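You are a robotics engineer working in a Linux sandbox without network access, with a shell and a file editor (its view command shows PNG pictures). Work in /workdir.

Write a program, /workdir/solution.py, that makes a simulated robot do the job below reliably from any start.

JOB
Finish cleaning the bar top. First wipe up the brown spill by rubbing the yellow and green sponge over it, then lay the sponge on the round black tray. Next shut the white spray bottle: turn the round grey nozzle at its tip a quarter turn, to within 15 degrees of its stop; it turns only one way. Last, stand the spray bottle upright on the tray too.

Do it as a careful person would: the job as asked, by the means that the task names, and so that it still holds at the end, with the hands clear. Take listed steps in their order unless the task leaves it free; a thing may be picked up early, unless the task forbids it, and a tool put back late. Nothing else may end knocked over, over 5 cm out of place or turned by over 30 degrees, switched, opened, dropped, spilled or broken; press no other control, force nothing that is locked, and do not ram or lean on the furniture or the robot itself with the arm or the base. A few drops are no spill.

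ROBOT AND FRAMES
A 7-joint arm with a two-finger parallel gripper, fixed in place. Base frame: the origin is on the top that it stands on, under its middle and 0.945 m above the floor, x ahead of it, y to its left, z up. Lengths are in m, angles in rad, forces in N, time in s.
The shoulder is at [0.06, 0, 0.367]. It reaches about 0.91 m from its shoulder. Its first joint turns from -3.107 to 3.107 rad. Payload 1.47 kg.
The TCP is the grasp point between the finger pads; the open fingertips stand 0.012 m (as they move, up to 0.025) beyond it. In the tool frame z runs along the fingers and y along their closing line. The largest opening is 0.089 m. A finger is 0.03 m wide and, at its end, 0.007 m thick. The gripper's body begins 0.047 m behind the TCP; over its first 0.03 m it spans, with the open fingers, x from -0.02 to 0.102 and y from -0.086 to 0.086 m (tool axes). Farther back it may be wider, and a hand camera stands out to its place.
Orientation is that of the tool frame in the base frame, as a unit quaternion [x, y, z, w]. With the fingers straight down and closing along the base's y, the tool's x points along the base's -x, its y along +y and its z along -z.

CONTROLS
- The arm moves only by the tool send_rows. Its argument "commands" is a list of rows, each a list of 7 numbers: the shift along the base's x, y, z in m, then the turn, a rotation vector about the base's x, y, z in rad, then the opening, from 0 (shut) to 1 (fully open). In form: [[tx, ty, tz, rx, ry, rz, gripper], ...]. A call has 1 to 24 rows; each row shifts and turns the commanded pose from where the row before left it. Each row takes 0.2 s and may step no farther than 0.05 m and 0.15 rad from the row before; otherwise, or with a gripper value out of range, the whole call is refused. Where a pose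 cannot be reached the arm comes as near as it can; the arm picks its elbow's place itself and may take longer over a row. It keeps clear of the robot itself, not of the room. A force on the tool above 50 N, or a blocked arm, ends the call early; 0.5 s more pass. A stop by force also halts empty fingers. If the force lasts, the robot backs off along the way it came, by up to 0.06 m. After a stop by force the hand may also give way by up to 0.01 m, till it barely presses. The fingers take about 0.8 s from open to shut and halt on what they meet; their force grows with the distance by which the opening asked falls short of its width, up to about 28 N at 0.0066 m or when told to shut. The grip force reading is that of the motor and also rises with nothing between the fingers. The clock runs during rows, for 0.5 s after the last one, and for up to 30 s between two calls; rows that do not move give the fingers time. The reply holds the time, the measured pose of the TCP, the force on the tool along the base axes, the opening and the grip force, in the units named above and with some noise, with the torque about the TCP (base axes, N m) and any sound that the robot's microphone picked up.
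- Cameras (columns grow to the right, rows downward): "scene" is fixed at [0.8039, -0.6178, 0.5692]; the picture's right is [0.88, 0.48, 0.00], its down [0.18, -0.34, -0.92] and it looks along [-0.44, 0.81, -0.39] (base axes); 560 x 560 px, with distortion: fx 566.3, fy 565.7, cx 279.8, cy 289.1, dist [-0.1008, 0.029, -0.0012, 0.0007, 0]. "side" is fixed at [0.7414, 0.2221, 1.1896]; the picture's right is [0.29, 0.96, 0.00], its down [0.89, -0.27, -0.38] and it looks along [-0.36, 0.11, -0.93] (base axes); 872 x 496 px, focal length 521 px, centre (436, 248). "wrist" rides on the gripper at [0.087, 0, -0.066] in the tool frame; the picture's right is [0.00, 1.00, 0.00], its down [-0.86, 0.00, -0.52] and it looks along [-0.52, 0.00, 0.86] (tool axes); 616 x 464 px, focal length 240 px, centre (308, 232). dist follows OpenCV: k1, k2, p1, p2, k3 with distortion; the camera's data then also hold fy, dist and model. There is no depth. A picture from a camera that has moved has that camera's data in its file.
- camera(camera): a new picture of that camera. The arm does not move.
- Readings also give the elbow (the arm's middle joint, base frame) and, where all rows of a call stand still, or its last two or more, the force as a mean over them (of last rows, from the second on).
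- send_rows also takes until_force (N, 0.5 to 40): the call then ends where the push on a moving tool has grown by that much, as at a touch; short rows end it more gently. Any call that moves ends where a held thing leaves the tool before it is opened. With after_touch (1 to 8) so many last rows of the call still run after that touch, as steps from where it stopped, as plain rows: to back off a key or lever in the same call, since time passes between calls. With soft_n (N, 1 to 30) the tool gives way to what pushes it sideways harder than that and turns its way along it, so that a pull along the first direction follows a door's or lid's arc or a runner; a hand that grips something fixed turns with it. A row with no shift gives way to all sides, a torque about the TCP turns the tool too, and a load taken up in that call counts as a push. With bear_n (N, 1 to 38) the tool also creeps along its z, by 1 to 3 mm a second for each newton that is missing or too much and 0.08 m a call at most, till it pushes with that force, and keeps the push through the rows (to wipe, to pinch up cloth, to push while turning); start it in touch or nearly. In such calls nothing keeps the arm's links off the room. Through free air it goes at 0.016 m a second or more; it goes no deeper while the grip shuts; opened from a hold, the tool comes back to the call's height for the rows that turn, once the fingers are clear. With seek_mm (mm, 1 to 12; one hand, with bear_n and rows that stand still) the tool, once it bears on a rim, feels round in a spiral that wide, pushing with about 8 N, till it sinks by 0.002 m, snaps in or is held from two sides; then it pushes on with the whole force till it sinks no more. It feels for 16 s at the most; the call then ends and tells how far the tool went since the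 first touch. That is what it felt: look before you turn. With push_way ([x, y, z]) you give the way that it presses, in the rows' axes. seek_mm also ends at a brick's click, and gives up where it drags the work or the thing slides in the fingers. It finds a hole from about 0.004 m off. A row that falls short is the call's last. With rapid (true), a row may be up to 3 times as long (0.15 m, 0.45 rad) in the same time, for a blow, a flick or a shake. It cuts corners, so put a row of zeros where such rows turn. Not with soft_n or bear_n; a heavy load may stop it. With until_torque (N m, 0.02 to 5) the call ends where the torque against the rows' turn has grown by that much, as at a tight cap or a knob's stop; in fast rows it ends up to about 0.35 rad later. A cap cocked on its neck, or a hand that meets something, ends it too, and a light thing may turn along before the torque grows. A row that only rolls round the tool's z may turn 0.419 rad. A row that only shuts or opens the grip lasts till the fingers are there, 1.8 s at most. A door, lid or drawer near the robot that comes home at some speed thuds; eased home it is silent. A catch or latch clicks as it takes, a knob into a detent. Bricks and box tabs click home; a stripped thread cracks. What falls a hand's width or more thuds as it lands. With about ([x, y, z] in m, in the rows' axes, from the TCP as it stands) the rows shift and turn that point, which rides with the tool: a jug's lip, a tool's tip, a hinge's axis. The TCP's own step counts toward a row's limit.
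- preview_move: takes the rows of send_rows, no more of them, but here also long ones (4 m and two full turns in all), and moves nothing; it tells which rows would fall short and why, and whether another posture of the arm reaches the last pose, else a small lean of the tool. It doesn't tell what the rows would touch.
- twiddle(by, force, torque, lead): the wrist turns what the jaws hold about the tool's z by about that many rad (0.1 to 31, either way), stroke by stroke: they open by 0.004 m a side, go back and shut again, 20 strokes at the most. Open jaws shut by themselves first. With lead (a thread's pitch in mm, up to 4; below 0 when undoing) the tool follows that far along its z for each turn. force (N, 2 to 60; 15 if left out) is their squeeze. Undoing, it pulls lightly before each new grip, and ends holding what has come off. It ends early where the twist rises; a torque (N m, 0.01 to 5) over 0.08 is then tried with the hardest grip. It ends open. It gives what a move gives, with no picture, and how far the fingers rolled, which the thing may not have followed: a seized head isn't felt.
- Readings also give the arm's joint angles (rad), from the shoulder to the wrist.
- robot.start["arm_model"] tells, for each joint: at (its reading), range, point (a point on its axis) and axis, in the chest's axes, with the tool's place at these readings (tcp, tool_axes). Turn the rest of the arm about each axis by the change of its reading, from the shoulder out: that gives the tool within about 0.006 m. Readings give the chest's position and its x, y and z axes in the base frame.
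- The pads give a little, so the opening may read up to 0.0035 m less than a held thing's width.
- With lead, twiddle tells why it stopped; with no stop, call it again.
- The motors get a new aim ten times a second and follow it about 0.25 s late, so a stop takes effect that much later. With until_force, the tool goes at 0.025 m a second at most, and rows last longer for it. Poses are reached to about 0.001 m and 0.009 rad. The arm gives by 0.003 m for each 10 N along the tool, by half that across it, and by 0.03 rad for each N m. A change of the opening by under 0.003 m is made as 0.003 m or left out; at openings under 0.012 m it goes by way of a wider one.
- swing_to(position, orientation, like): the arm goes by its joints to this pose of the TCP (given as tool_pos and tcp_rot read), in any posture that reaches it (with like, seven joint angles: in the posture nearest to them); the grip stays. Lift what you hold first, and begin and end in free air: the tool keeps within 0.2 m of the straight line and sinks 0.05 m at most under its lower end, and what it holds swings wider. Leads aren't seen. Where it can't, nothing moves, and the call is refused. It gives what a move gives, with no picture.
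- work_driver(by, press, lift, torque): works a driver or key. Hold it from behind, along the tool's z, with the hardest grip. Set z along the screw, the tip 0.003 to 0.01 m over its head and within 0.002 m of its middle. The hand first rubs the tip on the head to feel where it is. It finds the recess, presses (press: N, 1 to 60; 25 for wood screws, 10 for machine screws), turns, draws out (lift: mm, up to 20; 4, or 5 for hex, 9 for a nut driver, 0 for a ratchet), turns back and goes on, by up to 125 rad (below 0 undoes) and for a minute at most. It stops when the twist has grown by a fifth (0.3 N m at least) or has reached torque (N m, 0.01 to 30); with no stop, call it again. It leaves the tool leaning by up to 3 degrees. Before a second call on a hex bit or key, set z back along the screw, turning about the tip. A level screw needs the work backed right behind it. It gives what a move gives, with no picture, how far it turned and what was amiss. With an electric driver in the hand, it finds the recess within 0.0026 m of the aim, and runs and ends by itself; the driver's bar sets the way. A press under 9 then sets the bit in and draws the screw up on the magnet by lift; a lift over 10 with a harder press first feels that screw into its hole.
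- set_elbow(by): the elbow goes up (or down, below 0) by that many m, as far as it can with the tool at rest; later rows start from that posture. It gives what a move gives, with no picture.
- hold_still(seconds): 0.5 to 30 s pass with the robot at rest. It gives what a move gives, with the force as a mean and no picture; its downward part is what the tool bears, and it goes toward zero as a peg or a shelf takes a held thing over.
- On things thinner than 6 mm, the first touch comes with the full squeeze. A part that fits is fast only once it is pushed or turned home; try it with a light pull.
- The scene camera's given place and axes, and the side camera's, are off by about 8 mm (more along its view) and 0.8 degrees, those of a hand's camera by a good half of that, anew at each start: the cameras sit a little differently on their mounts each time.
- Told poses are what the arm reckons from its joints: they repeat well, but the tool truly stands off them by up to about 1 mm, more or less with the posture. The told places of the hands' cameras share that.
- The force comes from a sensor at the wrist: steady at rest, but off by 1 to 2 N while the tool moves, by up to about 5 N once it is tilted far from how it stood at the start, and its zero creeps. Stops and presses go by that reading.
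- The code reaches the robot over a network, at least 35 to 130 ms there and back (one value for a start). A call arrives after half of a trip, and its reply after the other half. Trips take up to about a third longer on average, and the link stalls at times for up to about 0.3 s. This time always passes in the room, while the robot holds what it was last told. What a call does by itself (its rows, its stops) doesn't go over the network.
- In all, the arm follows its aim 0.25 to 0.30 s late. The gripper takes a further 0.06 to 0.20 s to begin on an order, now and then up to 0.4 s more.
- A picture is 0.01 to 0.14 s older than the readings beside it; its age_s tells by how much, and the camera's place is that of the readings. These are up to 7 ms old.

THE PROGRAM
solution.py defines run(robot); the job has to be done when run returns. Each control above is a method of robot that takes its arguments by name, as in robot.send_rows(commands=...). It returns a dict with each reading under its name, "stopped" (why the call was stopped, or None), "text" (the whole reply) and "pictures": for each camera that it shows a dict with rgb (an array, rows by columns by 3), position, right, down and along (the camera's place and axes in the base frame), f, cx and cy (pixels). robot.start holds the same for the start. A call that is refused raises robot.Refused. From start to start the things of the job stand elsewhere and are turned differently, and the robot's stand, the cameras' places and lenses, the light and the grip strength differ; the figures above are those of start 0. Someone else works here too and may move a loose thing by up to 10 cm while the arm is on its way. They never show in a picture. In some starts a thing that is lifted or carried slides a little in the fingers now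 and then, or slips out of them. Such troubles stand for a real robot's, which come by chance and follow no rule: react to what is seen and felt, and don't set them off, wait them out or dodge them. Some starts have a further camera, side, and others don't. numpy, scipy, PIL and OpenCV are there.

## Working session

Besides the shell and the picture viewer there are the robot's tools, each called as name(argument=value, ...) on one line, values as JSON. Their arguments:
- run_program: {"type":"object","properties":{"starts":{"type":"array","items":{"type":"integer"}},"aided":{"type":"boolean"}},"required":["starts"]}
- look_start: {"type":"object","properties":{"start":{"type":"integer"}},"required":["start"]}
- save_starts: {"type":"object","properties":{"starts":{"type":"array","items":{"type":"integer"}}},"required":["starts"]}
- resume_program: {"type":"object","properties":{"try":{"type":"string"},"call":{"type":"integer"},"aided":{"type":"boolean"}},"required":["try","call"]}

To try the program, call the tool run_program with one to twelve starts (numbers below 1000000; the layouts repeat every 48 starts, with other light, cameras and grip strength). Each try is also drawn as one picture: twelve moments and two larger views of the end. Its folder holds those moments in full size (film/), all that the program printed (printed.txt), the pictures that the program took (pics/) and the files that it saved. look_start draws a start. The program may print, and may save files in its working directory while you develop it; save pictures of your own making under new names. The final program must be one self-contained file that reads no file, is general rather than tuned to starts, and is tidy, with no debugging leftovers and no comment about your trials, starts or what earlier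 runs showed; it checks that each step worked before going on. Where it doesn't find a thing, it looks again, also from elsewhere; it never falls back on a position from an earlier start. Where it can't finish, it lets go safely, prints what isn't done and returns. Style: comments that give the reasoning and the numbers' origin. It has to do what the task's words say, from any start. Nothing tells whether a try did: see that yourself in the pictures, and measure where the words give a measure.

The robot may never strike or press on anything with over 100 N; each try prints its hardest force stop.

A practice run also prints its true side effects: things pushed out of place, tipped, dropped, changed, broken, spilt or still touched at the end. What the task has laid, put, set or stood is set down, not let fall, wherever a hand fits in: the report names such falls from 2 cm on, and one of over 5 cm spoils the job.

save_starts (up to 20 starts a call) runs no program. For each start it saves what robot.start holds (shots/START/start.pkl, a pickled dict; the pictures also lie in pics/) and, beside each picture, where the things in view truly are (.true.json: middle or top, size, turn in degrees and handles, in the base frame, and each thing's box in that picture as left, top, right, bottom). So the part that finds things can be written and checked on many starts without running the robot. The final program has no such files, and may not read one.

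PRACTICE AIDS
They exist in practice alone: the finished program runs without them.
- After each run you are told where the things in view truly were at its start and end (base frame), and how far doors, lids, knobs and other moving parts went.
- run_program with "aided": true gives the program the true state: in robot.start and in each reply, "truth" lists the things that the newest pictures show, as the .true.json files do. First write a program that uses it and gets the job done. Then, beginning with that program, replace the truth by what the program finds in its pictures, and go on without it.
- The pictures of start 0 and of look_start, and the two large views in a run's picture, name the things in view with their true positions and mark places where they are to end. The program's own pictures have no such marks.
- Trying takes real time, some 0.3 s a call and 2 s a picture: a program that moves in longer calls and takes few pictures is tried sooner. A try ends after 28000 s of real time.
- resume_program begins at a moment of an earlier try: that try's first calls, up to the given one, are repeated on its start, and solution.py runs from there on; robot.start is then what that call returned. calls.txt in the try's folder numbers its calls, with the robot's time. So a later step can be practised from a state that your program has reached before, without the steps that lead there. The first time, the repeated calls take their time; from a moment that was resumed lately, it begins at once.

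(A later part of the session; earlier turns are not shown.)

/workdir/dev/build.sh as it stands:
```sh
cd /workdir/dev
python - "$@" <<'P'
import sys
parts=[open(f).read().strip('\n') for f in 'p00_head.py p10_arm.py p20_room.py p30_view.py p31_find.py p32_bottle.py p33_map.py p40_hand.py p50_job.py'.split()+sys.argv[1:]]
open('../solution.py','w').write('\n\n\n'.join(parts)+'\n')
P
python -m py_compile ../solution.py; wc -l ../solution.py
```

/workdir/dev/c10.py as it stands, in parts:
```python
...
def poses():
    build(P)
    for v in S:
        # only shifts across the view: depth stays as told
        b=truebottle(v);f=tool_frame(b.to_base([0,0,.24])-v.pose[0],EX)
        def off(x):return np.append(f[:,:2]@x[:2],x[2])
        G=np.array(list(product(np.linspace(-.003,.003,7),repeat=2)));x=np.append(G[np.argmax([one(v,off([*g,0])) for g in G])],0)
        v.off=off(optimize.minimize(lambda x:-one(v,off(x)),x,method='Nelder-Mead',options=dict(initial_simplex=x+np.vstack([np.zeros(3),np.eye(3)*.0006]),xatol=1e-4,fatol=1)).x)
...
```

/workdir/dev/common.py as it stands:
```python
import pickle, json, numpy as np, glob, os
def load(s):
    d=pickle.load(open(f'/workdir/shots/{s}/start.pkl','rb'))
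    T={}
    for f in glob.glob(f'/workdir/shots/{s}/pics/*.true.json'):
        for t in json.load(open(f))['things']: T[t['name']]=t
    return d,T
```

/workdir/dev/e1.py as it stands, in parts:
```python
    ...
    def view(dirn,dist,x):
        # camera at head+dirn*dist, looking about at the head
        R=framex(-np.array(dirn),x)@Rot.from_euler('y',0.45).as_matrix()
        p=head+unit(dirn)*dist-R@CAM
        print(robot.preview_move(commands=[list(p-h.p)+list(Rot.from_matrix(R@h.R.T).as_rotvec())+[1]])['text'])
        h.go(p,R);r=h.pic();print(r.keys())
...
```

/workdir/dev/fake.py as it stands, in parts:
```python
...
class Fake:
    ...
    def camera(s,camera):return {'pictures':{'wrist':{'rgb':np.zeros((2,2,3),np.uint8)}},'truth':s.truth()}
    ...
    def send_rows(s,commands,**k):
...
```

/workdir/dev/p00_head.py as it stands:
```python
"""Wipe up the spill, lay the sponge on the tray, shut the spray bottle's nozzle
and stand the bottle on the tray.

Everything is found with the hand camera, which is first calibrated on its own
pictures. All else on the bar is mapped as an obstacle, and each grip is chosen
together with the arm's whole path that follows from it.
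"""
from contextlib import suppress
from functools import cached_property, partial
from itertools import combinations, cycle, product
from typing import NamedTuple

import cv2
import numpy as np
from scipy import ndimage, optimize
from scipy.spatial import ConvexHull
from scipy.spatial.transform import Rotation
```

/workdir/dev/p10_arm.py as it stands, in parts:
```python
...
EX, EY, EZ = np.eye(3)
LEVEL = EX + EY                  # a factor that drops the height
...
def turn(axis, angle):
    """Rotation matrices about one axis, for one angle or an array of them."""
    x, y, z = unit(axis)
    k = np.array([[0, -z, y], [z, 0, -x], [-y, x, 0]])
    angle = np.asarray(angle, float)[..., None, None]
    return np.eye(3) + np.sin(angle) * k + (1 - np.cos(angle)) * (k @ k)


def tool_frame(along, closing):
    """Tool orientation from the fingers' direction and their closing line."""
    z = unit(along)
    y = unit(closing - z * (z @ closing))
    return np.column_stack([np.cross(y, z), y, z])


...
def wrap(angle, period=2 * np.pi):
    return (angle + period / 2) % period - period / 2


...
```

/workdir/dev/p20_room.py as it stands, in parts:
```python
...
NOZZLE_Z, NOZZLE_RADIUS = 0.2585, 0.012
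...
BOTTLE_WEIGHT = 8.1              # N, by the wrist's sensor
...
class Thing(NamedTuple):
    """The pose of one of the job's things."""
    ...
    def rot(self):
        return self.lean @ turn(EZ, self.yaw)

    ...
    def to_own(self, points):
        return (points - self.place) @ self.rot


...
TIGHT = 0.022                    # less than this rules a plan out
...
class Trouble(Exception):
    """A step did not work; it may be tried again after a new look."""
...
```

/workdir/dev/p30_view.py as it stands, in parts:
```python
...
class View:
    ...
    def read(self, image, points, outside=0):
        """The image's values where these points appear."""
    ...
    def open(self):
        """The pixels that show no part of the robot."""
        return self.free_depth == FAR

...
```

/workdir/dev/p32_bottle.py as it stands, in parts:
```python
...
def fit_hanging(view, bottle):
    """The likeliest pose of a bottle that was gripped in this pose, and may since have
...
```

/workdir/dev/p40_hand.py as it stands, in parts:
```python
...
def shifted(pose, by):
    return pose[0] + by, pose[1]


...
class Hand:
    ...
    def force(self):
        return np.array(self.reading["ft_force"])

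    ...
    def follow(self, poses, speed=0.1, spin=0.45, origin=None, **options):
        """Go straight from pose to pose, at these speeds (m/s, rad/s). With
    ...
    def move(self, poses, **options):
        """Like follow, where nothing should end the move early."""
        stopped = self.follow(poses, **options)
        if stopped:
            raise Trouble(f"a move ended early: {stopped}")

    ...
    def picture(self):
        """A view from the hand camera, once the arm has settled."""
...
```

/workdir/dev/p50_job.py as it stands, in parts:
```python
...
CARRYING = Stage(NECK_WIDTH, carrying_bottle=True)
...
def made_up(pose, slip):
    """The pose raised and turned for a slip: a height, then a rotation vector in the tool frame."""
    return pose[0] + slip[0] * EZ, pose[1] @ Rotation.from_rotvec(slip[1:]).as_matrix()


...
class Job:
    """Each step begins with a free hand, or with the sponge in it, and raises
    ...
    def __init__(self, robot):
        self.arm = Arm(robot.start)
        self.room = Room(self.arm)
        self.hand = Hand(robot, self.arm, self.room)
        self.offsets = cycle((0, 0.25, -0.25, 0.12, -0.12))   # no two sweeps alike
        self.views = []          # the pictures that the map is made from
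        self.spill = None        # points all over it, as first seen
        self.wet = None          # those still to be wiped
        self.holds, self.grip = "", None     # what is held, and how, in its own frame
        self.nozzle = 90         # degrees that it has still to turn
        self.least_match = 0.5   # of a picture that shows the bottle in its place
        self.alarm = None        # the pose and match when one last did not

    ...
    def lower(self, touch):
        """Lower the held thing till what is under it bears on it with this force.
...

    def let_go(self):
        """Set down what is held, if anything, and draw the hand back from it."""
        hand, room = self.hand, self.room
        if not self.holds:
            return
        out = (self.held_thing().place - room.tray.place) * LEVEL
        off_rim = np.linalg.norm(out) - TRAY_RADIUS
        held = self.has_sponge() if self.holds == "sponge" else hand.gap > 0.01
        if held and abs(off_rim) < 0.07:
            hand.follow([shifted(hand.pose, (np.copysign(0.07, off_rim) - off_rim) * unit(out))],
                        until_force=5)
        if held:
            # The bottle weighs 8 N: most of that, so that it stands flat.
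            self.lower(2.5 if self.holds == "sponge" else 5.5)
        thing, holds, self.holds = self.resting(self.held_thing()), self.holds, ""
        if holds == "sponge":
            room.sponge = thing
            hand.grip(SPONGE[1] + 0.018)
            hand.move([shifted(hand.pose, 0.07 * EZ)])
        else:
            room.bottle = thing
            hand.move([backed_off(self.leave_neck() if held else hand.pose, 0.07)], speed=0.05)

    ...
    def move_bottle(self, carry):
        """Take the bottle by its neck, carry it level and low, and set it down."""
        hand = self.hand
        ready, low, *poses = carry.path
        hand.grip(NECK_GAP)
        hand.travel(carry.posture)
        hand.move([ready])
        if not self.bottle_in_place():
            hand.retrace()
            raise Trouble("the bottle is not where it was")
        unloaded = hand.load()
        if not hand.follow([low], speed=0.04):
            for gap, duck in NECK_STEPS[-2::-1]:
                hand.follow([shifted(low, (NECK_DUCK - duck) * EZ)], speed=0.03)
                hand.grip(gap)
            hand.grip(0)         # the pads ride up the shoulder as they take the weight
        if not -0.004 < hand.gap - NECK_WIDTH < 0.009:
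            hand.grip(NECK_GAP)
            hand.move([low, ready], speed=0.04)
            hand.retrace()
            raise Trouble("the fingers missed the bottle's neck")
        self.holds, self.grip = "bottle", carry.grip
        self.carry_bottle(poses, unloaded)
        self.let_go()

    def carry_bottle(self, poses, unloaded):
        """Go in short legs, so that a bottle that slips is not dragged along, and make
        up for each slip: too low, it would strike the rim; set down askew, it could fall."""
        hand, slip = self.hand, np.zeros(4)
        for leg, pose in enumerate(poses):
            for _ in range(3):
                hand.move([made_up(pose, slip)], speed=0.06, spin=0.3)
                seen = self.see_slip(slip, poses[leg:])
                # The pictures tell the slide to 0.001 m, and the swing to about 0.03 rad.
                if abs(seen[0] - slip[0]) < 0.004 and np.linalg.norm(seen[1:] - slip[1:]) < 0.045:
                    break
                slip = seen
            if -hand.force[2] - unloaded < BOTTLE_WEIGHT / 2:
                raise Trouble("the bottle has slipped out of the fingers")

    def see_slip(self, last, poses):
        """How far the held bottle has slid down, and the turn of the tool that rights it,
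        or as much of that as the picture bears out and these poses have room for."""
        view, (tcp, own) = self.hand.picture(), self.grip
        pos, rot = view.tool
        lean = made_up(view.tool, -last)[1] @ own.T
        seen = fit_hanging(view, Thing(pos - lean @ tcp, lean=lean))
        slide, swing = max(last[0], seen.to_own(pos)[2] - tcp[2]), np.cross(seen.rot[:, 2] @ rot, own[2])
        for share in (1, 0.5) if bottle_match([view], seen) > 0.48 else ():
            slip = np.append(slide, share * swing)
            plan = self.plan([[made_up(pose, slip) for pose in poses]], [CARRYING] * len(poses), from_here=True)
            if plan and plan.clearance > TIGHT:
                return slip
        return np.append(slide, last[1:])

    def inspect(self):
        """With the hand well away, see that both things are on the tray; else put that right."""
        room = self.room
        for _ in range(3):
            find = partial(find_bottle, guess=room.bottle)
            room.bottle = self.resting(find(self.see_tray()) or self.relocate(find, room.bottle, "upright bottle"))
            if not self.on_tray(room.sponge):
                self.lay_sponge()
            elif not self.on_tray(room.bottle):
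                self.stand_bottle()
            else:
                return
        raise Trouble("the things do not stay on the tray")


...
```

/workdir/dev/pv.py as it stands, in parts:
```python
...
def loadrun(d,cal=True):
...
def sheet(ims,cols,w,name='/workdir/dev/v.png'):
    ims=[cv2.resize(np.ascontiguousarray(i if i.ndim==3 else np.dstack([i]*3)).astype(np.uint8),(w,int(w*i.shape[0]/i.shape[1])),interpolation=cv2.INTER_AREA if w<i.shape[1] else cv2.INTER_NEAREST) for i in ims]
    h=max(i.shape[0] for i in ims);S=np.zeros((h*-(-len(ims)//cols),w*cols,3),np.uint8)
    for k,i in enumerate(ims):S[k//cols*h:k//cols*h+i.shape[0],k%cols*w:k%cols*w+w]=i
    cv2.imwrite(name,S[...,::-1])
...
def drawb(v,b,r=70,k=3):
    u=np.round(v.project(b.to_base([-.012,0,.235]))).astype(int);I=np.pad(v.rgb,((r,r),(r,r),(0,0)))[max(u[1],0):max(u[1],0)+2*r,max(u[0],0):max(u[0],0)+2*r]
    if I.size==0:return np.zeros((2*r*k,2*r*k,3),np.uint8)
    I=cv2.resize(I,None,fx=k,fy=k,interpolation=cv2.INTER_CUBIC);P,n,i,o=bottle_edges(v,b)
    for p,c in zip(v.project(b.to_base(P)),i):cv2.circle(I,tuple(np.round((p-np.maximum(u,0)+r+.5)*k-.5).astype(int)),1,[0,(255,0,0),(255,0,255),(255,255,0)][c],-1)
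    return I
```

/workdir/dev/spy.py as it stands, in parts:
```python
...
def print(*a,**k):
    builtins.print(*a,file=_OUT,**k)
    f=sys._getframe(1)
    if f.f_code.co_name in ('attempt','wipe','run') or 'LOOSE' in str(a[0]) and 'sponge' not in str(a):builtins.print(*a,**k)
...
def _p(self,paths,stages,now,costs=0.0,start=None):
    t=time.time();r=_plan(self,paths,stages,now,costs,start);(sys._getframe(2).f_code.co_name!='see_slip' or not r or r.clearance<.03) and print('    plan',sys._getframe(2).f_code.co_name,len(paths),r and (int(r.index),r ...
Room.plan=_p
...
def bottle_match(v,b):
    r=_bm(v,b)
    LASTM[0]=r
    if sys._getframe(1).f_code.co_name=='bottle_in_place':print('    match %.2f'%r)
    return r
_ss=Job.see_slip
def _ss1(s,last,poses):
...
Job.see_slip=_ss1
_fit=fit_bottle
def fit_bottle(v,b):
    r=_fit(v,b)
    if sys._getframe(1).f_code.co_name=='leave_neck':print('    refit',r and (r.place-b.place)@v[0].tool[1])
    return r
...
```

```bash
cd /workdir/dev; cat > ln1.py <<'P'
exec(open('/workdir/dev/pv.py').read())
def truth(T):
    b=T['spray bottle'];v=np.array(T['spray bottle nozzle']['centre'])-b['centre'];y=np.radians(b['yaw'])
    def R(x):return Rotation.from_rotvec(x).as_matrix()@turn(EZ,y)
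    x=optimize.least_squares(lambda x:np.r_[R(x)@[-.0495,0,.124]-v,.2*wrap(np.arctan2(R(x)[1,0],R(x)[0,0])-y)],np.zeros(3)).x
    return Thing(np.array(T['spray bottle nozzle']['centre'])-R(x)@[-.0495,0,NOZZLE_Z],0.,lean=R(x))
ims=[]
for d in sys.argv[1:]:
    A,M,V=loadrun('/workdir/runs/'+d)
    for v in V:
        if not v.who.startswith('leave_neck'):continue
        t=truth(v.T);p,R=v.tool;yaw=np.radians(v.T['spray bottle']['yaw']);along=R[:,2];side=np.arctan2(-along[1],-along[0])
        n=Thing((p+0.011*along)*LEVEL+.004*EZ,side-np.radians(15)*np.round(wrap(side-yaw)/np.radians(15)))
        lev=tool_frame(along*LEVEL,R[:,1]);a=fit_bottle([v],n);b=fit_hanging(v,n)
        mm=lambda x:np.round(1000*(x.place-n.place)@lev)
        print(d,v.e['n'],'tilt',v.T['spray bottle'].get('tilt'),'true',mm(t),'upright',a and (mm(a),round(bottle_match([v],a),2)),'hang',mm(b),round(bottle_match([v],b),2),'tilt %.1f'%np.degrees(np.arccos(b.rot[2,2])))
        ims.append(drawb(v,b,r=150,k=1))
sheet(ims,6,300)
P
OMP_NUM_THREADS=1 python ln1.py 047_start475775 047_start1002 047_start1013 047_start1011 047_start239 025_start239 028_start229 032_start239
```

```text
047_start475775 184 tilt 5 true [  2.  -9. -33.] upright (array([ -0.,  -1., -11.]), np.float64(0.5)) hang [-10. -13. -20.] 0.58 tilt 5.3
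047_start475775 188 tilt 0 true [  0. -11. -24.] upright None hang [-15.  -1.  73.] 0.4 tilt 19.9
047_start475775 192 tilt 0 true [  0. -12. -26.] upright None hang [ 10.  39. -17.] 0.0 tilt 12.1
047_start1002 200 tilt 1 true [  1.   3. -11.] upright (array([-0.,  2., -7.]), np.float64(0.66)) hang [  1.  -4. -13.] 0.74 tilt 2.1
047_start1002 204 tilt 1 true [ 2.  0. -3.] upright (array([ 0.,  2., -5.]), np.float64(0.63)) hang [ 1. -6. -8.] 0.72 tilt 2.2
047_start1002 208 tilt 2 true [ 2. -2.  0.] upright (array([ 0.,  1., -2.]), np.float64(0.61)) hang [ 1. -7. -5.] 0.69 tilt 2.1
047_start1013 198 tilt 1 true [ 1. -1. -7.] upright (array([ 0., -2., -5.]), np.float64(0.55)) hang [ 2. -1. -7.] 0.69 tilt 0.1
047_start1013 202 tilt 0 true [ 0.  1. -3.] upright (array([-0., -3., -3.]), np.float64(0.59)) hang [ 1. -2. -5.] 0.64 tilt 0.5
047_start1013 206 tilt 0 true [ 0.  2. -3.] upright (array([-0., -1., -3.]), np.float64(0.57)) hang [ 1. -1. -6.] 0.65 tilt 0.8
047_start1011 186 tilt 0 true [ 0.  2. -2.] upright (array([-0., -2., -1.]), np.float64(0.55)) hang [ 2. -3. -2.] 0.7 tilt 0.4
047_start1011 190 tilt 0 true [ 0.  2. -2.] upright (array([ 0., -2., -3.]), np.float64(0.56)) hang [ 1. -2. -5.] 0.67 tilt 0.4
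047_start1011 194 tilt 0 true [ 0.  2. -1.] upright (array([-0., -2., -2.]), np.float64(0.54)) hang [ 1. -4. -6.] 0.65 tilt 0.9
047_start239 191 tilt 0 true [ 0. -2.  2.] upright (array([-0.,  1.,  1.]), np.float64(0.71)) hang [ 1.  4. -6.] 0.73 tilt 1.7
047_start239 195 tilt 0 true [ 0. -2.  2.] upright (array([-0.,  1.,  1.]), np.float64(0.71)) hang [ 1.  3. -4.] 0.74 tilt 1.2
047_start239 199 tilt 0 true [ 0. -2.  2.] upright (array([0., 1., 1.]), np.float64(0.7)) hang [ 0.  0. -1.] 0.74 tilt 0.4
025_start239 218 tilt 0 true [  0.  -4. -20.] upright None hang [-11.   5. -10.] 0.39 tilt 2.4
025_start239 222 tilt 0 true [  0.  -5. -18.] upright None hang [-5.  2. 23.] 0.44 tilt 9.5
025_start239 226 tilt 0 true [  0.  -5. -19.] upright None hang [-4. -2. 13.] 0.45 tilt 7.5
028_start229 178 tilt 1 true [ 1.  7. -5.] upright (array([-0.,  3., -8.]), np.float64(0.72)) hang [ -0.   3. -10.] 0.73 tilt 0.5
028_start229 182 tilt 0 true [0. 5. 2.] upright (array([-0.,  2., -2.]), np.float64(0.67)) hang [-1.  1. -4.] 0.7 tilt 0.9
028_start229 186 tilt 0 true [0. 5. 2.] upright (array([ 0.,  2., -2.]), np.float64(0.63)) hang [-1.  2. -7.] 0.69 tilt 1.2
032_start239 177 tilt 0 true [-3. -0. -0.] upright None hang [-4. -4. -3.] 0.74 tilt 1.0
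032_start239 181 tilt 0 true [-3. -1. -0.] upright None hang [-4. -5. -4.] 0.75 tilt 1.1
032_start239 185 tilt 0 true [-3. -0. -0.] upright None hang [-4. -4. -3.] 0.74 tilt 1.1
032_start239 248 tilt 0 true [  0.  -3. -12.] upright (array([  0.,  -1., -13.]), np.float64(0.68)) hang [  0.   0. -16.] 0.7 tilt 1.0
032_start239 252 tilt 0 true [ 0. -2.  0.] upright (array([-0.,  0., -1.]), np.float64(0.66)) hang [ 0.  1. -7.] 0.71 tilt 1.6
032_start239 256 tilt 0 true [ 0. -2.  2.] upright (array([-0.,  0.,  1.]), np.float64(0.69)) hang [ 0.  1. -5.] 0.72 tilt 1.4
```

```bash
cd /workdir/dev; cat > ../solution.py <<'P'
import numpy as np
def run(robot):
    def peek(s):
        r=robot.camera(camera='scene');T={t['name']:t for t in r.get('truth',[])}
        print([s.get(k) for k in ('tool_pos','ft_force','wrist_torque','finger_gap')],[(T[n]['centre'],T[n].get('yaw'),T[n].get('tilt')) for n in ('spray bottle','spray bottle nozzle') if n in T],T.get('spray bottle trigger',{}).get('open'))
    peek(robot.start)
    for dz in (.01,.01,.008,.003,.002,.001,.001,.001,.001,.001,.001,.001):
        n=int(dz/.0024)+1
        peek(robot.send_rows(commands=[[0,0,-dz/n,0,0,0,0]]*n+[[0]*7]*2))
P
sed -n 176,182p ../runs/047_start475775/calls.txt
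```

```text
176 264.1 s send_rows
177 265.1 s hold_still
178 265.1 s camera
179 267.1 s hold_still
180 271.4 s send_rows
181 272.9 s hold_still
182 274.1 s send_rows
```

resume_program(try="047_start475775", call=179, aided=true)

```text
start 475775: the program ran to its end; ended at 285 s after 25 calls; force stops 0; side effects: spray is still touched; picture: runs/048_start475775/film.png
truly, at the start (base frame, m): sponge middle [0.544, 0.622, 0.016]; round tray middle [0.636, 0.212, 0.012], turned -135.0 degrees; spray bottle nozzle middle [0.213, 0.373, 0.259], turned to 90.0 degrees (shut 0.0, open 90.0); spray bottle middle [0.261, 0.363, 0.135], turned -11.0 degrees; spray bottle trigger middle [0.225, 0.37, 0.225], turned to -0.0 degrees (shut 0.0, open 20.0)
truly, at the end (base frame, m): sponge middle [0.702, 0.24, 0.02]; round tray middle [0.636, 0.212, 0.012], turned -135.0 degrees; spray bottle nozzle middle [0.552, 0.278, 0.267], turned to 0.0 degrees (shut 0.0, open 90.0); spray bottle middle [0.545, 0.234, 0.141], turned -85.0 degrees; spray bottle trigger middle [0.55, 0.267, 0.233], turned to -0.0 degrees (shut 0.0, open 20.0); coaster middle [0.403, 0.113, 0.003], turned -127.0 degrees; scored flap middle [0.786, 0.363, 0.095], turned to 0.0 degrees (shut 0.0, open 80.0); plain tall glass middle [0.484, -0.039, 0.113], turned -135.0 degrees; ring pull middle [0.795, 0.383, 0.097], turned to -0.0 degrees (shut 0.0, open 85.0); ice cube middle [0.773, 0.001, 0.194], turned -141.0 degrees; ice cube middle [0.796, 0.02, 0.194], turned -137.0 degrees; lemon-lime soda can middle [0.792, 0.375, 0.05], turned -115.0 degrees; ice cube middle [0.786, -0.01, 0.221], turned -128.0 degrees; sugar-rimmed glass middle [0.79, 0.004, 0.113], turned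 -135.0 degrees; twist-off cap middle [0.912, 0.368, 0.226], turned -105.0 degrees; sugar dish middle [0.293, -0.011, 0.014], turned -135.0 degrees
truly, parts that move: spray bottle nozzle turns from 0 (shut) to 90 (open) degrees: 90 at the start, -0 to 90 on the way, 0 at the end; spray bottle trigger turns from 0 (shut) to 20 (open) degrees: -0 at the start, -0 to -0 on the way, -0 at the end; ring pull turns from 0 (shut) to 85 (open) degrees: -0 at the start, -0 to -0 on the way, -0 at the end; scored flap turns from 0 (shut) to 80 (open) degrees: 0 at the start, 0 to 0 on the way, 0 at the end
[[0.5477, 0.2274, 0.2542], [-0.2, 1.8, -10.0], [0.04, -0.27, -0.26], 0.0339] [([0.552, 0.229, 0.177], -87.0, 1), ([0.551, 0.281, 0.3], None, None)] None
[[0.5476, 0.2273, 0.2438], [-0.1, 1.6, -10.1], [0.0, -0.38, -0.23], 0.0328] [([0.545, 0.234, 0.167], -85.0, 6), ([0.552, 0.278, 0.293], None, None)] None
[[0.5476, 0.2271, 0.2338], [0.1, 1.8, -9.7], [-0.02, -0.31, -0.25], 0.0328] [([0.545, 0.234, 0.157], -85.0, 6), ([0.552, 0.278, 0.283], None, None)] None
[[0.548, 0.227, 0.2259], [0.0, 1.6, -9.9], [-0.01, -0.33, -0.22], 0.0328] [([0.545, 0.234, 0.149], -85.0, 6), ([0.553, 0.278, 0.275], None, None)] None
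[[0.5475, 0.2265, 0.2232], [-0.1, 1.7, -9.9], [-0.01, -0.35, -0.24], 0.0328] [([0.544, 0.233, 0.147], -85.0, 6), ([0.552, 0.277, 0.272], None, None)] None
[[0.5477, 0.2273, 0.221], [0.2, 1.8, -9.7], [-0.03, -0.31, -0.25], 0.0328] [([0.544, 0.234, 0.144], -85.0, 6), ([0.552, 0.278, 0.27], None, None)] None
[[0.5477, 0.2273, 0.2199], [0.1, 1.7, -9.6], [-0.03, -0.29, -0.24], 0.0328] [([0.545, 0.234, 0.143], -85.0, 6), ([0.552, 0.278, 0.269], None, None)] None
[[0.5477, 0.2272, 0.2196], [0.1, 1.9, -9.7], [-0.04, -0.3, -0.26], 0.0328] [([0.545, 0.234, 0.143], -85.0, 6), ([0.553, 0.278, 0.269], None, None)] None
[[0.5479, 0.2272, 0.2179], [0.2, 1.9, -9.9], [-0.03, -0.34, -0.27], 0.0328] [([0.545, 0.234, 0.141], -85.0, 6), ([0.553, 0.278, 0.267], None, None)] None
[[0.5475, 0.2269, 0.2178], [-0.1, 2.0, -8.2], [-0.04, -0.32, -0.27], 0.0328] [([0.545, 0.234, 0.141], -85.0, 6), ([0.552, 0.278, 0.267], None, None)] None
[[0.5476, 0.227, 0.2178], [0.0, 2.2, -3.9], [-0.06, -0.3, -0.25], 0.0328] [([0.545, 0.234, 0.141], -85.0, 6), ([0.552, 0.278, 0.267], None, None)] None
[[0.5475, 0.2272, 0.2177], [-0.1, 2.2, 0.6], [-0.1, -0.33, -0.23], 0.0328] [([0.545, 0.234, 0.141], -85.0, 6), ([0.552, 0.278, 0.267], None, None)] None
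[[0.5477, 0.2274, 0.2177], [-0.6, 2.2, 2.4], [-0.14, -0.33, -0.25], 0.0328] [([0.545, 0.234, 0.141], -85.0, 6), ([0.552, 0.278, 0.267], None, None)] None
```

```bash
cd /workdir/dev; python - <<'P'
def sub(f,a,b):
    s=open(f).read();assert s.count(a)==1,(f,a,s.count(a));open(f,'w').write(s.replace(a,b))
s=open('p50_job.py').read()
i=s.index('    def carry_bottle(');j=s.index('    def inspect(')
s=s[:i]+'''    def carry_bottle(self, poses, unloaded):
        """Go in short legs, so that a bottle that slips is not dragged along, and make
        up for each slip: too low, it would strike the rim; set down askew, it could fall."""
        hand = self.hand
        for leg, pose in enumerate(poses):
            for _ in range(3):
                hand.move([made_up(pose, self.slip)], speed=0.06, spin=0.3)
                if not self.has_slipped(poses[leg:]):
                    break
            if -hand.force[2] - unloaded < BOTTLE_WEIGHT / 2:
                raise Trouble("the bottle no longer hangs in the fingers")

    def has_slipped(self, poses):
        """Whether a picture shows the held bottle to have slid or swung anew. Of its
        swing, only so much is taken into the slip as these poses have room for."""
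        view, (tcp, own) = self.hand.picture(), self.grip
        pos, rot = view.tool
        lean = made_up(view.tool, -self.slip)[1] @ own.T
        seen = fit_hanging(view, Thing(pos - lean @ tcp, lean=lean))
        slide, swing = max(self.slip[0], seen.to_own(pos)[2] - tcp[2]), self.slip[1:]
        for share in (1, 0.5) if bottle_match([view], seen) > 0.48 else ():
            righting = share * np.cross(seen.rot[:, 2] @ rot, own[2])
            path = [made_up(pose, [slide, *righting]) for pose in poses]
            plan = self.plan([path], [CARRYING] * len(path), from_here=True)
            if plan and plan.clearance > TIGHT:
                swing = righting
                break
        # A picture tells the slide to 0.002 m, and the swing to 0.045 rad at worst.
        slipped = slide > self.slip[0] + 0.004 or np.linalg.norm(swing - self.slip[1:]) > 0.055
        if slipped:
            self.slip = np.array([slide, *swing])
        return slipped

'''+s[j:]
open('p50_job.py','w').write(s)
sub('p50_job.py','''        self.holds, self.grip = "bottle", carry.grip
''','''        self.holds, self.grip, self.slip = "bottle", carry.grip, np.zeros(4)
''')
sub('p50_job.py','''        self.nozzle = 90         # degrees''','''        self.slip = np.zeros(4)  # of the bottle since it was gripped, as made_up takes it
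        self.nozzle = 90         # degrees''')
sub('p50_job.py','''        if held:
            # The bottle weighs 8 N: most of that, so that it stands flat.
            self.lower(2.5 if self.holds == "sponge" else 5.5)
''','''        if held and self.holds == "sponge":
            self.lower(2.5)
        elif held:
            self.lower_bottle()
''')
sub('p50_job.py','''    def let_go(self):''','''    def lower_bottle(self):
        """Lower it till most of its weight is borne, so that it stands flat. If it
        has slipped on the way down, it is lifted, righted and lowered again."""
        hand, above = self.hand, made_up(self.hand.pose, -self.slip)
        for last in (False, False, True):
            self.lower(0.68 * BOTTLE_WEIGHT)
            if last or not self.has_slipped([above]):
                return
            hand.follow([shifted(hand.pose, 0.02 * EZ), made_up(above, self.slip)], speed=0.06, spin=0.3)

    def let_go(self):''')
s=open('spy.py').read()
i=s.index('_ss=Job.see_slip');j=s.index('_fit=fit_bottle')
s=s[:i]+'''_ss=Job.has_slipped
def _ss1(s,poses):
    r=_ss(s,poses);print('    slip %.1f'%(1000*s.slip[0]),np.degrees(s.slip[1:]).round(1),'m %.2f'%LASTM[0],'true',TRUTH.get('spray bottle',{}).get('tilt'),TRUTH.get('spray bottle',{}).get('centre'),r);return r
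Job.has_slipped=_ss1
'''+s[j:]
open('spy.py','w').write(s.replace("!='see_slip'","!='has_slipped'"))
P
OMP_NUM_THREADS=1 python mkfault.py "{1013:[('loose',9,0.036)],1004:[('loose',3,0.05)],1017:[('loose',2,0.037)],1002:[('loose',1,0.036)]}"; sh build.sh spy.py fault.py
```

```text
2313 ../solution.py
```

run_program(starts=[475775,1013,1004,1017,238], aided=true)

```text
start 475775: the program ran to its end; ended at 305 s after 212 calls; force stops 0; side effects: none; picture: runs/049_start475775/film.png
truly, at the start (base frame, m): sponge middle [0.544, 0.622, 0.016]; round tray middle [0.636, 0.212, 0.012], turned -135.0 degrees; spray bottle nozzle middle [0.213, 0.373, 0.259], turned to 90.0 degrees (shut 0.0, open 90.0); spray bottle middle [0.261, 0.363, 0.135], turned -11.0 degrees; spray bottle trigger middle [0.225, 0.37, 0.225], turned to -0.0 degrees (shut 0.0, open 20.0)
truly, at the end (base frame, m): sponge middle [0.703, 0.18, 0.02]; round tray middle [0.636, 0.212, 0.012], turned -135.0 degrees; spray bottle nozzle middle [0.599, 0.329, 0.263], turned to 0.0 degrees (shut 0.0, open 90.0); spray bottle middle [0.595, 0.28, 0.139], turned -94.0 degrees; spray bottle trigger middle [0.598, 0.317, 0.229], turned to -0.0 degrees (shut 0.0, open 20.0); ice cube middle [0.786, -0.01, 0.221], turned -128.0 degrees; ice cube middle [0.773, 0.001, 0.194], turned -141.0 degrees; ice cube middle [0.796, 0.02, 0.194], turned -137.0 degrees; plain tall glass middle [0.484, -0.039, 0.113], turned -135.0 degrees; sugar-rimmed glass middle [0.79, 0.004, 0.113], turned -135.0 degrees; coaster middle [0.403, 0.113, 0.003], turned -127.0 degrees; ice cube middle [0.44, -0.166, 0.07], turned -102.0 degrees
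truly, parts that move: spray bottle nozzle turns from 0 (shut) to 90 (open) degrees: 90 at the start, -0 to 90 on the way, 0 at the end; spray bottle trigger turns from 0 (shut) to 20 (open) degrees: -0 at the start, -0 to -0 on the way, -0 at the end; ring pull turns from 0 (shut) to 85 (open) degrees: -0 at the start, -0 to -0 on the way, -0 at the end; scored flap turns from 0 (shut) to 80 (open) degrees: 0 at the start, 0 to 0 on the way, 0 at the end
The spill is wiped up, the nozzle is shut, and sponge and bottle are on the tray.
END rss 440 peak 479

start 1013: the program ran to its end; ended at 350 s after 231 calls; force stops 0; side effects: none; picture: runs/049_start1013/film.png
truly, at the start (base frame, m): sponge middle [0.274, 0.052, 0.016]; round tray middle [0.6, 0.3, 0.012], turned 0.0 degrees; spray bottle nozzle middle [0.824, -0.084, 0.259], turned to 90.0 degrees (shut 0.0, open 90.0); spray bottle middle [0.812, -0.036, 0.135], turned 104.0 degrees; twist-off cap middle [0.295, 0.385, 0.226], turned 30.0 degrees; ring pull middle [0.367, 0.292, 0.097], turned to -0.0 degrees (shut 0.0, open 85.0); scored flap middle [0.388, 0.3, 0.095], turned to 0.0 degrees (shut 0.0, open 80.0); lemon-lime soda can middle [0.375, 0.295, 0.05], turned 20.0 degrees; pour spout middle [0.282, 0.54, 0.301], turned 24.0 degrees
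truly, at the end (base frame, m): sponge middle [0.561, 0.364, 0.02]; round tray middle [0.6, 0.3, 0.012], turned 0.0 degrees; spray bottle nozzle middle [0.658, 0.215, 0.263], turned to 0.9 degrees (shut 0.0, open 90.0); spray bottle middle [0.622, 0.248, 0.139], turned 137.0 degrees; twist-off cap middle [0.295, 0.385, 0.226], turned 30.0 degrees; spray bottle trigger middle [0.649, 0.223, 0.229], turned to -0.0 degrees (shut 0.0, open 20.0); scored flap middle [0.388, 0.3, 0.095], turned to 0.0 degrees (shut 0.0, open 80.0); ice cube middle [0.624, 0.549, 0.194], turned -2.0 degrees; ice cube middle [0.651, 0.563, 0.221], turned 7.0 degrees; ice cube middle [0.653, 0.546, 0.194], turned -6.0 degrees; peach bellini bottle middle [0.295, 0.385, 0.113], turned 30.0 degrees; lemon-lime soda can middle [0.375, 0.295, 0.05], turned 20.0 degrees; ice cube middle [0.643, 0.576, 0.195], turned -6.0 degrees; peach slice middle [0.646, 0.585, 0.168], turned 3.0 degrees; peach vodka bottle middle [0.282, 0.54, 0.143], turned 24.0 degrees; sugar-rimmed glass middle [0.638, 0.556, 0.113], turned 0.0 degrees
truly, parts that move: spray bottle nozzle turns from 0 (shut) to 90 (open) degrees: 90 at the start, 0.9 to 90 on the way, 0.9 at the end; ring pull turns from 0 (shut) to 85 (open) degrees: -0 at the start, -0 to -0 on the way, -0 at the end; scored flap turns from 0 (shut) to 80 (open) degrees: 0 at the start, 0 to 0 on the way, 0 at the end; spray bottle trigger turns from 0 (shut) to 20 (open) degrees: -0 at the start, -0 to -0 on the way, -0 at the end; top bar drawer unit drawer slides from 0 (shut) to 475 (open) mm: 0 at the start, 0 to 0 on the way, 0 at the end; second bar drawer unit drawer slides from 0 (shut) to 475 (open) mm: 0 at the start, 0 to 0 on the way, 0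 at the end
FAULT ('loose', 9, 0.036)
The spill is wiped up, the nozzle is shut, and sponge and bottle are on the tray.
END rss 456 peak 485

start 1004: the program ran to its end; ended at 313 s after 216 calls; force stops 0; side effects: none; picture: runs/049_start1004/film.png
truly, at the start (base frame, m): sponge middle [0.62, 0.605, 0.016]; round tray middle [0.636, 0.212, 0.012], turned -135.0 degrees; spray bottle nozzle middle [0.248, 0.191, 0.259], turned to 90.0 degrees (shut 0.0, open 90.0); spray bottle middle [0.295, 0.178, 0.135], turned -15.0 degrees; spray bottle trigger middle [0.26, 0.188, 0.225], turned to -0.0 degrees (shut 0.0, open 20.0)
truly, at the end (base frame, m): sponge middle [0.707, 0.217, 0.02]; round tray middle [0.636, 0.212, 0.012], turned -135.0 degrees; spray bottle nozzle middle [0.524, 0.178, 0.263], turned to 0.0 degrees (shut 0.0, open 90.0); spray bottle middle [0.567, 0.202, 0.139], turned 29.0 degrees; spray bottle trigger middle [0.535, 0.184, 0.229], turned to -0.0 degrees (shut 0.0, open 20.0); ice cube middle [0.786, -0.01, 0.221], turned -128.0 degrees; ice cube middle [0.773, 0.001, 0.194], turned -141.0 degrees; ice cube middle [0.796, 0.02, 0.194], turned -137.0 degrees; ice cube middle [0.801, -0.013, 0.195], turned -141.0 degrees; ice cube middle [0.805, 0.019, 0.162], turned -86.0 degrees; ice cube middle [0.809, -0.001, 0.148], turned -103.0 degrees; twist-off cap middle [0.912, 0.368, 0.226], turned -105.0 degrees; plain tall glass middle [0.484, -0.039, 0.113], turned -135.0 degrees; sugar-rimmed glass middle [0.79, 0.004, 0.113], turned -135.0 degrees; scored flap middle [0.786, 0.363, 0.095], turned to 0.0 degrees (shut 0.0, open 80.0); ring pull middle [0.795, 0.383, 0.097], turned to -0.0 degrees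 (shut 0.0, open 85.0)
truly, parts that move: spray bottle nozzle turns from 0 (shut) to 90 (open) degrees: 90 at the start, -0 to 90 on the way, 0 at the end; spray bottle trigger turns from 0 (shut) to 20 (open) degrees: -0 at the start, -0 to -0 on the way, -0 at the end; scored flap turns from 0 (shut) to 80 (open) degrees: 0 at the start, 0 to 0 on the way, 0 at the end; ring pull turns from 0 (shut) to 85 (open) degrees: -0 at the start, -0 to -0 on the way, -0 at the end; top bar drawer unit drawer slides from 0 (shut) to 475 (open) mm: 0 at the start, 0 to 0 on the way, 0 at the end; second bar drawer unit drawer slides from 0 (shut) to 475 (open) mm: 0 at the start, 0 to 0 on the way, 0 at the end
FAULT ('loose', 3, 0.05)
The spill is wiped up, the nozzle is shut, and sponge and bottle are on the tray.
END rss 455 peak 484

start 1017: the program ran to its end; ended at 368 s after 244 calls; force stops 0; side effects: none; picture: runs/049_start1017/film.png
truly, at the start (base frame, m): sponge middle [0.182, -0.067, 0.016]; round tray middle [0.566, -0.141, 0.012], turned -45.0 degrees; spray bottle nozzle middle [0.586, -0.592, 0.259], turned to 90.0 degrees (shut 0.0, open 90.0); spray bottle middle [0.601, -0.545, 0.135], turned 72.0 degrees
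truly, at the end (base frame, m): sponge middle [0.562, -0.065, 0.02]; round tray middle [0.566, -0.141, 0.012], turned -45.0 degrees; spray bottle nozzle middle [0.58, -0.252, 0.263], turned to 1.8 degrees (shut 0.0, open 90.0); spray bottle middle [0.561, -0.207, 0.139], turned 113.0 degrees; twist-off cap middle [0.41, 0.134, 0.226], turned -15.0 degrees; pour spout middle [0.511, 0.253, 0.301], turned -21.0 degrees; scored flap middle [0.415, 0.008, 0.095], turned to 0.0 degrees (shut 0.0, open 80.0); ring pull middle [0.395, 0.018, 0.097], turned to -0.0 degrees (shut 0.0, open 85.0); pour spout middle [0.403, 0.29, 0.307], turned -21.0 degrees; spray bottle trigger middle [0.575, -0.241, 0.229], turned to -0.0 degrees (shut 0.0, open 20.0); peach bellini bottle middle [0.41, 0.134, 0.113], turned -15.0 degrees; lemon-lime soda can middle [0.403, 0.014, 0.05], turned -25.0 degrees; ice cube middle [0.758, 0.018, 0.194], turned -47.0 degrees; ice cube middle [0.788, 0.008, 0.221], turned -38.0 degrees; ice cube middle [0.777, -0.005, 0.194], turned -51.0 degrees; peach vodka bottle middle [0.511, 0.253, 0.143], turned -21.0 degrees
truly, parts that move: spray bottle nozzle turns from 0 (shut) to 90 (open) degrees: 90 at the start, 1.8 to 90 on the way, 1.8 at the end; spray bottle trigger turns from 0 (shut) to 20 (open) degrees: -0 at the start, -0 to -0 on the way, -0 at the end; scored flap turns from 0 (shut) to 80 (open) degrees: 0 at the start, 0 to 0 on the way, 0 at the end; ring pull turns from 0 (shut) to 85 (open) degrees: -0 at the start, -0 to -0 on the way, -0 at the end; top bar drawer unit drawer slides from 0 (shut) to 475 (open) mm: 0 at the start, 0 to 0 on the way, 0 at the end; second bar drawer unit drawer slides from 0 (shut) to 475 (open) mm: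 0 at the start, 0 to 0 on the way, 0 at the end
FAULT ('loose', 2, 0.037)
The spill is wiped up, the nozzle is shut, and sponge and bottle are on the tray.
END rss 453 peak 482

start 238: the program ran to its end; ended at 348 s after 245 calls; force stops 0; side effects: none; picture: runs/049_start238/film.png
truly, at the start (base frame, m): sponge middle [0.562, 0.528, 0.016]; round tray middle [0.636, 0.212, 0.012], turned -135.0 degrees; spray bottle nozzle middle [0.214, 0.15, 0.259], turned to 90.0 degrees (shut 0.0, open 90.0); spray bottle middle [0.263, 0.153, 0.135], turned 3.0 degrees; spray bottle trigger middle [0.227, 0.151, 0.225], turned to -0.0 degrees (shut 0.0, open 20.0)
truly, at the end (base frame, m): sponge middle [0.711, 0.226, 0.02]; round tray middle [0.636, 0.212, 0.012], turned -135.0 degrees; spray bottle nozzle middle [0.539, 0.167, 0.263], turned to 0.6 degrees (shut 0.0, open 90.0); spray bottle middle [0.578, 0.197, 0.139], turned 38.0 degrees; spray bottle trigger middle [0.549, 0.174, 0.229], turned to -0.0 degrees (shut 0.0, open 20.0); ice cube middle [0.786, -0.01, 0.221], turned -128.0 degrees; ice cube middle [0.773, 0.001, 0.194], turned -141.0 degrees; ice cube middle [0.796, 0.02, 0.194], turned -137.0 degrees; twist-off cap middle [0.912, 0.368, 0.226], turned -105.0 degrees; sugar-rimmed glass middle [0.79, 0.004, 0.113], turned -135.0 degrees; plain tall glass middle [0.484, -0.039, 0.113], turned -135.0 degrees; scored flap middle [0.786, 0.363, 0.095], turned to 0.0 degrees (shut 0.0, open 80.0); pour spout middle [1.031, 0.267, 0.301], turned -111.0 degrees
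truly, parts that move: spray bottle nozzle turns from 0 (shut) to 90 (open) degrees: 90 at the start, 0.6 to 90 on the way, 0.6 at the end; spray bottle trigger turns from 0 (shut) to 20 (open) degrees: -0 at the start, -0 to -0 on the way, -0 at the end; top bar drawer unit drawer slides from 0 (shut) to 475 (open) mm: 0 at the start, 0 to 0 on the way, 0 at the end; ring pull turns from 0 (shut) to 85 (open) degrees: -0 at the start, -0 to -0 on the way, -0 at the end; scored flap turns from 0 (shut) to 80 (open) degrees: 0 at the start, 0 to 0 on the way, 0 at the end
The spill is wiped up, the nozzle is shut, and sponge and bottle are on the tray.
END rss 453 peak 483
```

```bash
cd /workdir/dev; python brief.py 049_start475775 049_start1013 049_start1004 049_start1017 049_start238 | sed 's/.*plan_c:/plan_c:/' | cut -c1-900
```

```text
plan_c:0.031 m0.74 s0/0/.64(0) s0/0/.66(0) s0/0/.66(1) s0/0/.67(1) s0/0/.70(1) s0/0/.69(1) s0/0/.69(1) s0/0/.68(1) s0/0/.70(1) s0/0/.72(1) [188 leave dF [2.8, 0.1, -2.2] g0.0383] refit[-0.001  0.    -0.004] [191 leave dF [2.5, 0.3, -2.5] g0.0383] [192 leave dF [2.4, 0.3, -2.3] g0.0455] refit[-0.001  0.001 -0.004] [195 leave dF [2.4, 0.2, -2.2] g0.0455] [196 leave dF [2.5, 0.2, -2.2] g0.0577] refit[-0.002  0.    -0.004] [199 leave dF [2.6, 0.1, -2.2] g0.0577] [200 leave dF [2.6, 0.0, -2.2] g0.0577] [201 leave dF [2.6, 0.3, -2.1] g0.0577] peak479 lean [0. 0. 0.]
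plan_c:0.055 m0.63 [163 move_ dF [-0.5, -1.2, 1.0] g0.0347] s0/0/.68(1) s0/0/.70(1) s0/0/.68(1) s0/0/.66(1) s0/0/.65(1) s0/0/.65(1) s0/0/.66(1) s0/0/.66(1) 
!! FAULT ('loose', 9, 0.036)
 s24/13/.63(15) s24/13/.71(3) s24/13/.71(3) [201 leave dF [-1.1, 0.8, -1.5] g0.0406] refitNone [204 leave dF [-2.4, 2.0, 4.5] g0.0417] [205 leave dF [-1.1, 1.1, -0.1] g0.046] refit[-0.001 -0.009 -0.01 ] [208 leave dF [-0.4, 0.9, 2.0] g0.0464] peak485 lean [0. 0. 0.]
plan_c:0.055 [147 swing dq 0.023] m0.69 [157 move_ dF [1.7, -0.5, 0.0] g0.0341] s0/0/.64(0) s0/0/.65(0) 
!! FAULT ('loose', 3, 0.05)
 s26/15/.72(15) s26/15/.72(1) s26/15/.72(1) s26/15/.69(1) s26/15/.68(1) s26/15/.69(1) s26/15/.70(2) s26/15/.71(2) s26/15/.71(2) [195 leave dF [-1.8, -0.8, -2.4] g0.0408] [198 leave dF [-3.2, -2.1, 3.9] g0.0415] refit[-0.     0.006  0.   ] peak484 lean [0. 0. 0.]
plan_c:0.055 m0.72 [176 move_ dF [0.3, 1.1, 0.3] g0.0344] s0/0/.66(0) 
!! FAULT ('loose', 2, 0.037)
 s23/13/.78(14) s23/13/.74(2) s23/13/.75(2) s23/13/.76(1) s23/13/.76(2) s23/13/.72(2) s23/13/.71(1) s23/13/.68(3) s23/13/.72(3) s23/13/.73(3) [214 leave dF [-0.7, -1.6, -1.2] g0.04] refit[-0.001  0.002 -0.011] peak482 lean [0. 0. 0.]
plan_c:0.054 [177 swing dq 0.026] m0.68 [187 move_ dF [1.6, 0.7, 0.6] g0.0344] s0/0/.70(0) s0/0/.68(0) s0/0/.68(1) s0/0/.68(0) s0/0/.69(0) s0/0/.71(0) s0/0/.71(0) s0/0/.71(0) s0/0/.71(0) s0/0/.71(0) peak483 lean [0. 0. 0.]
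```

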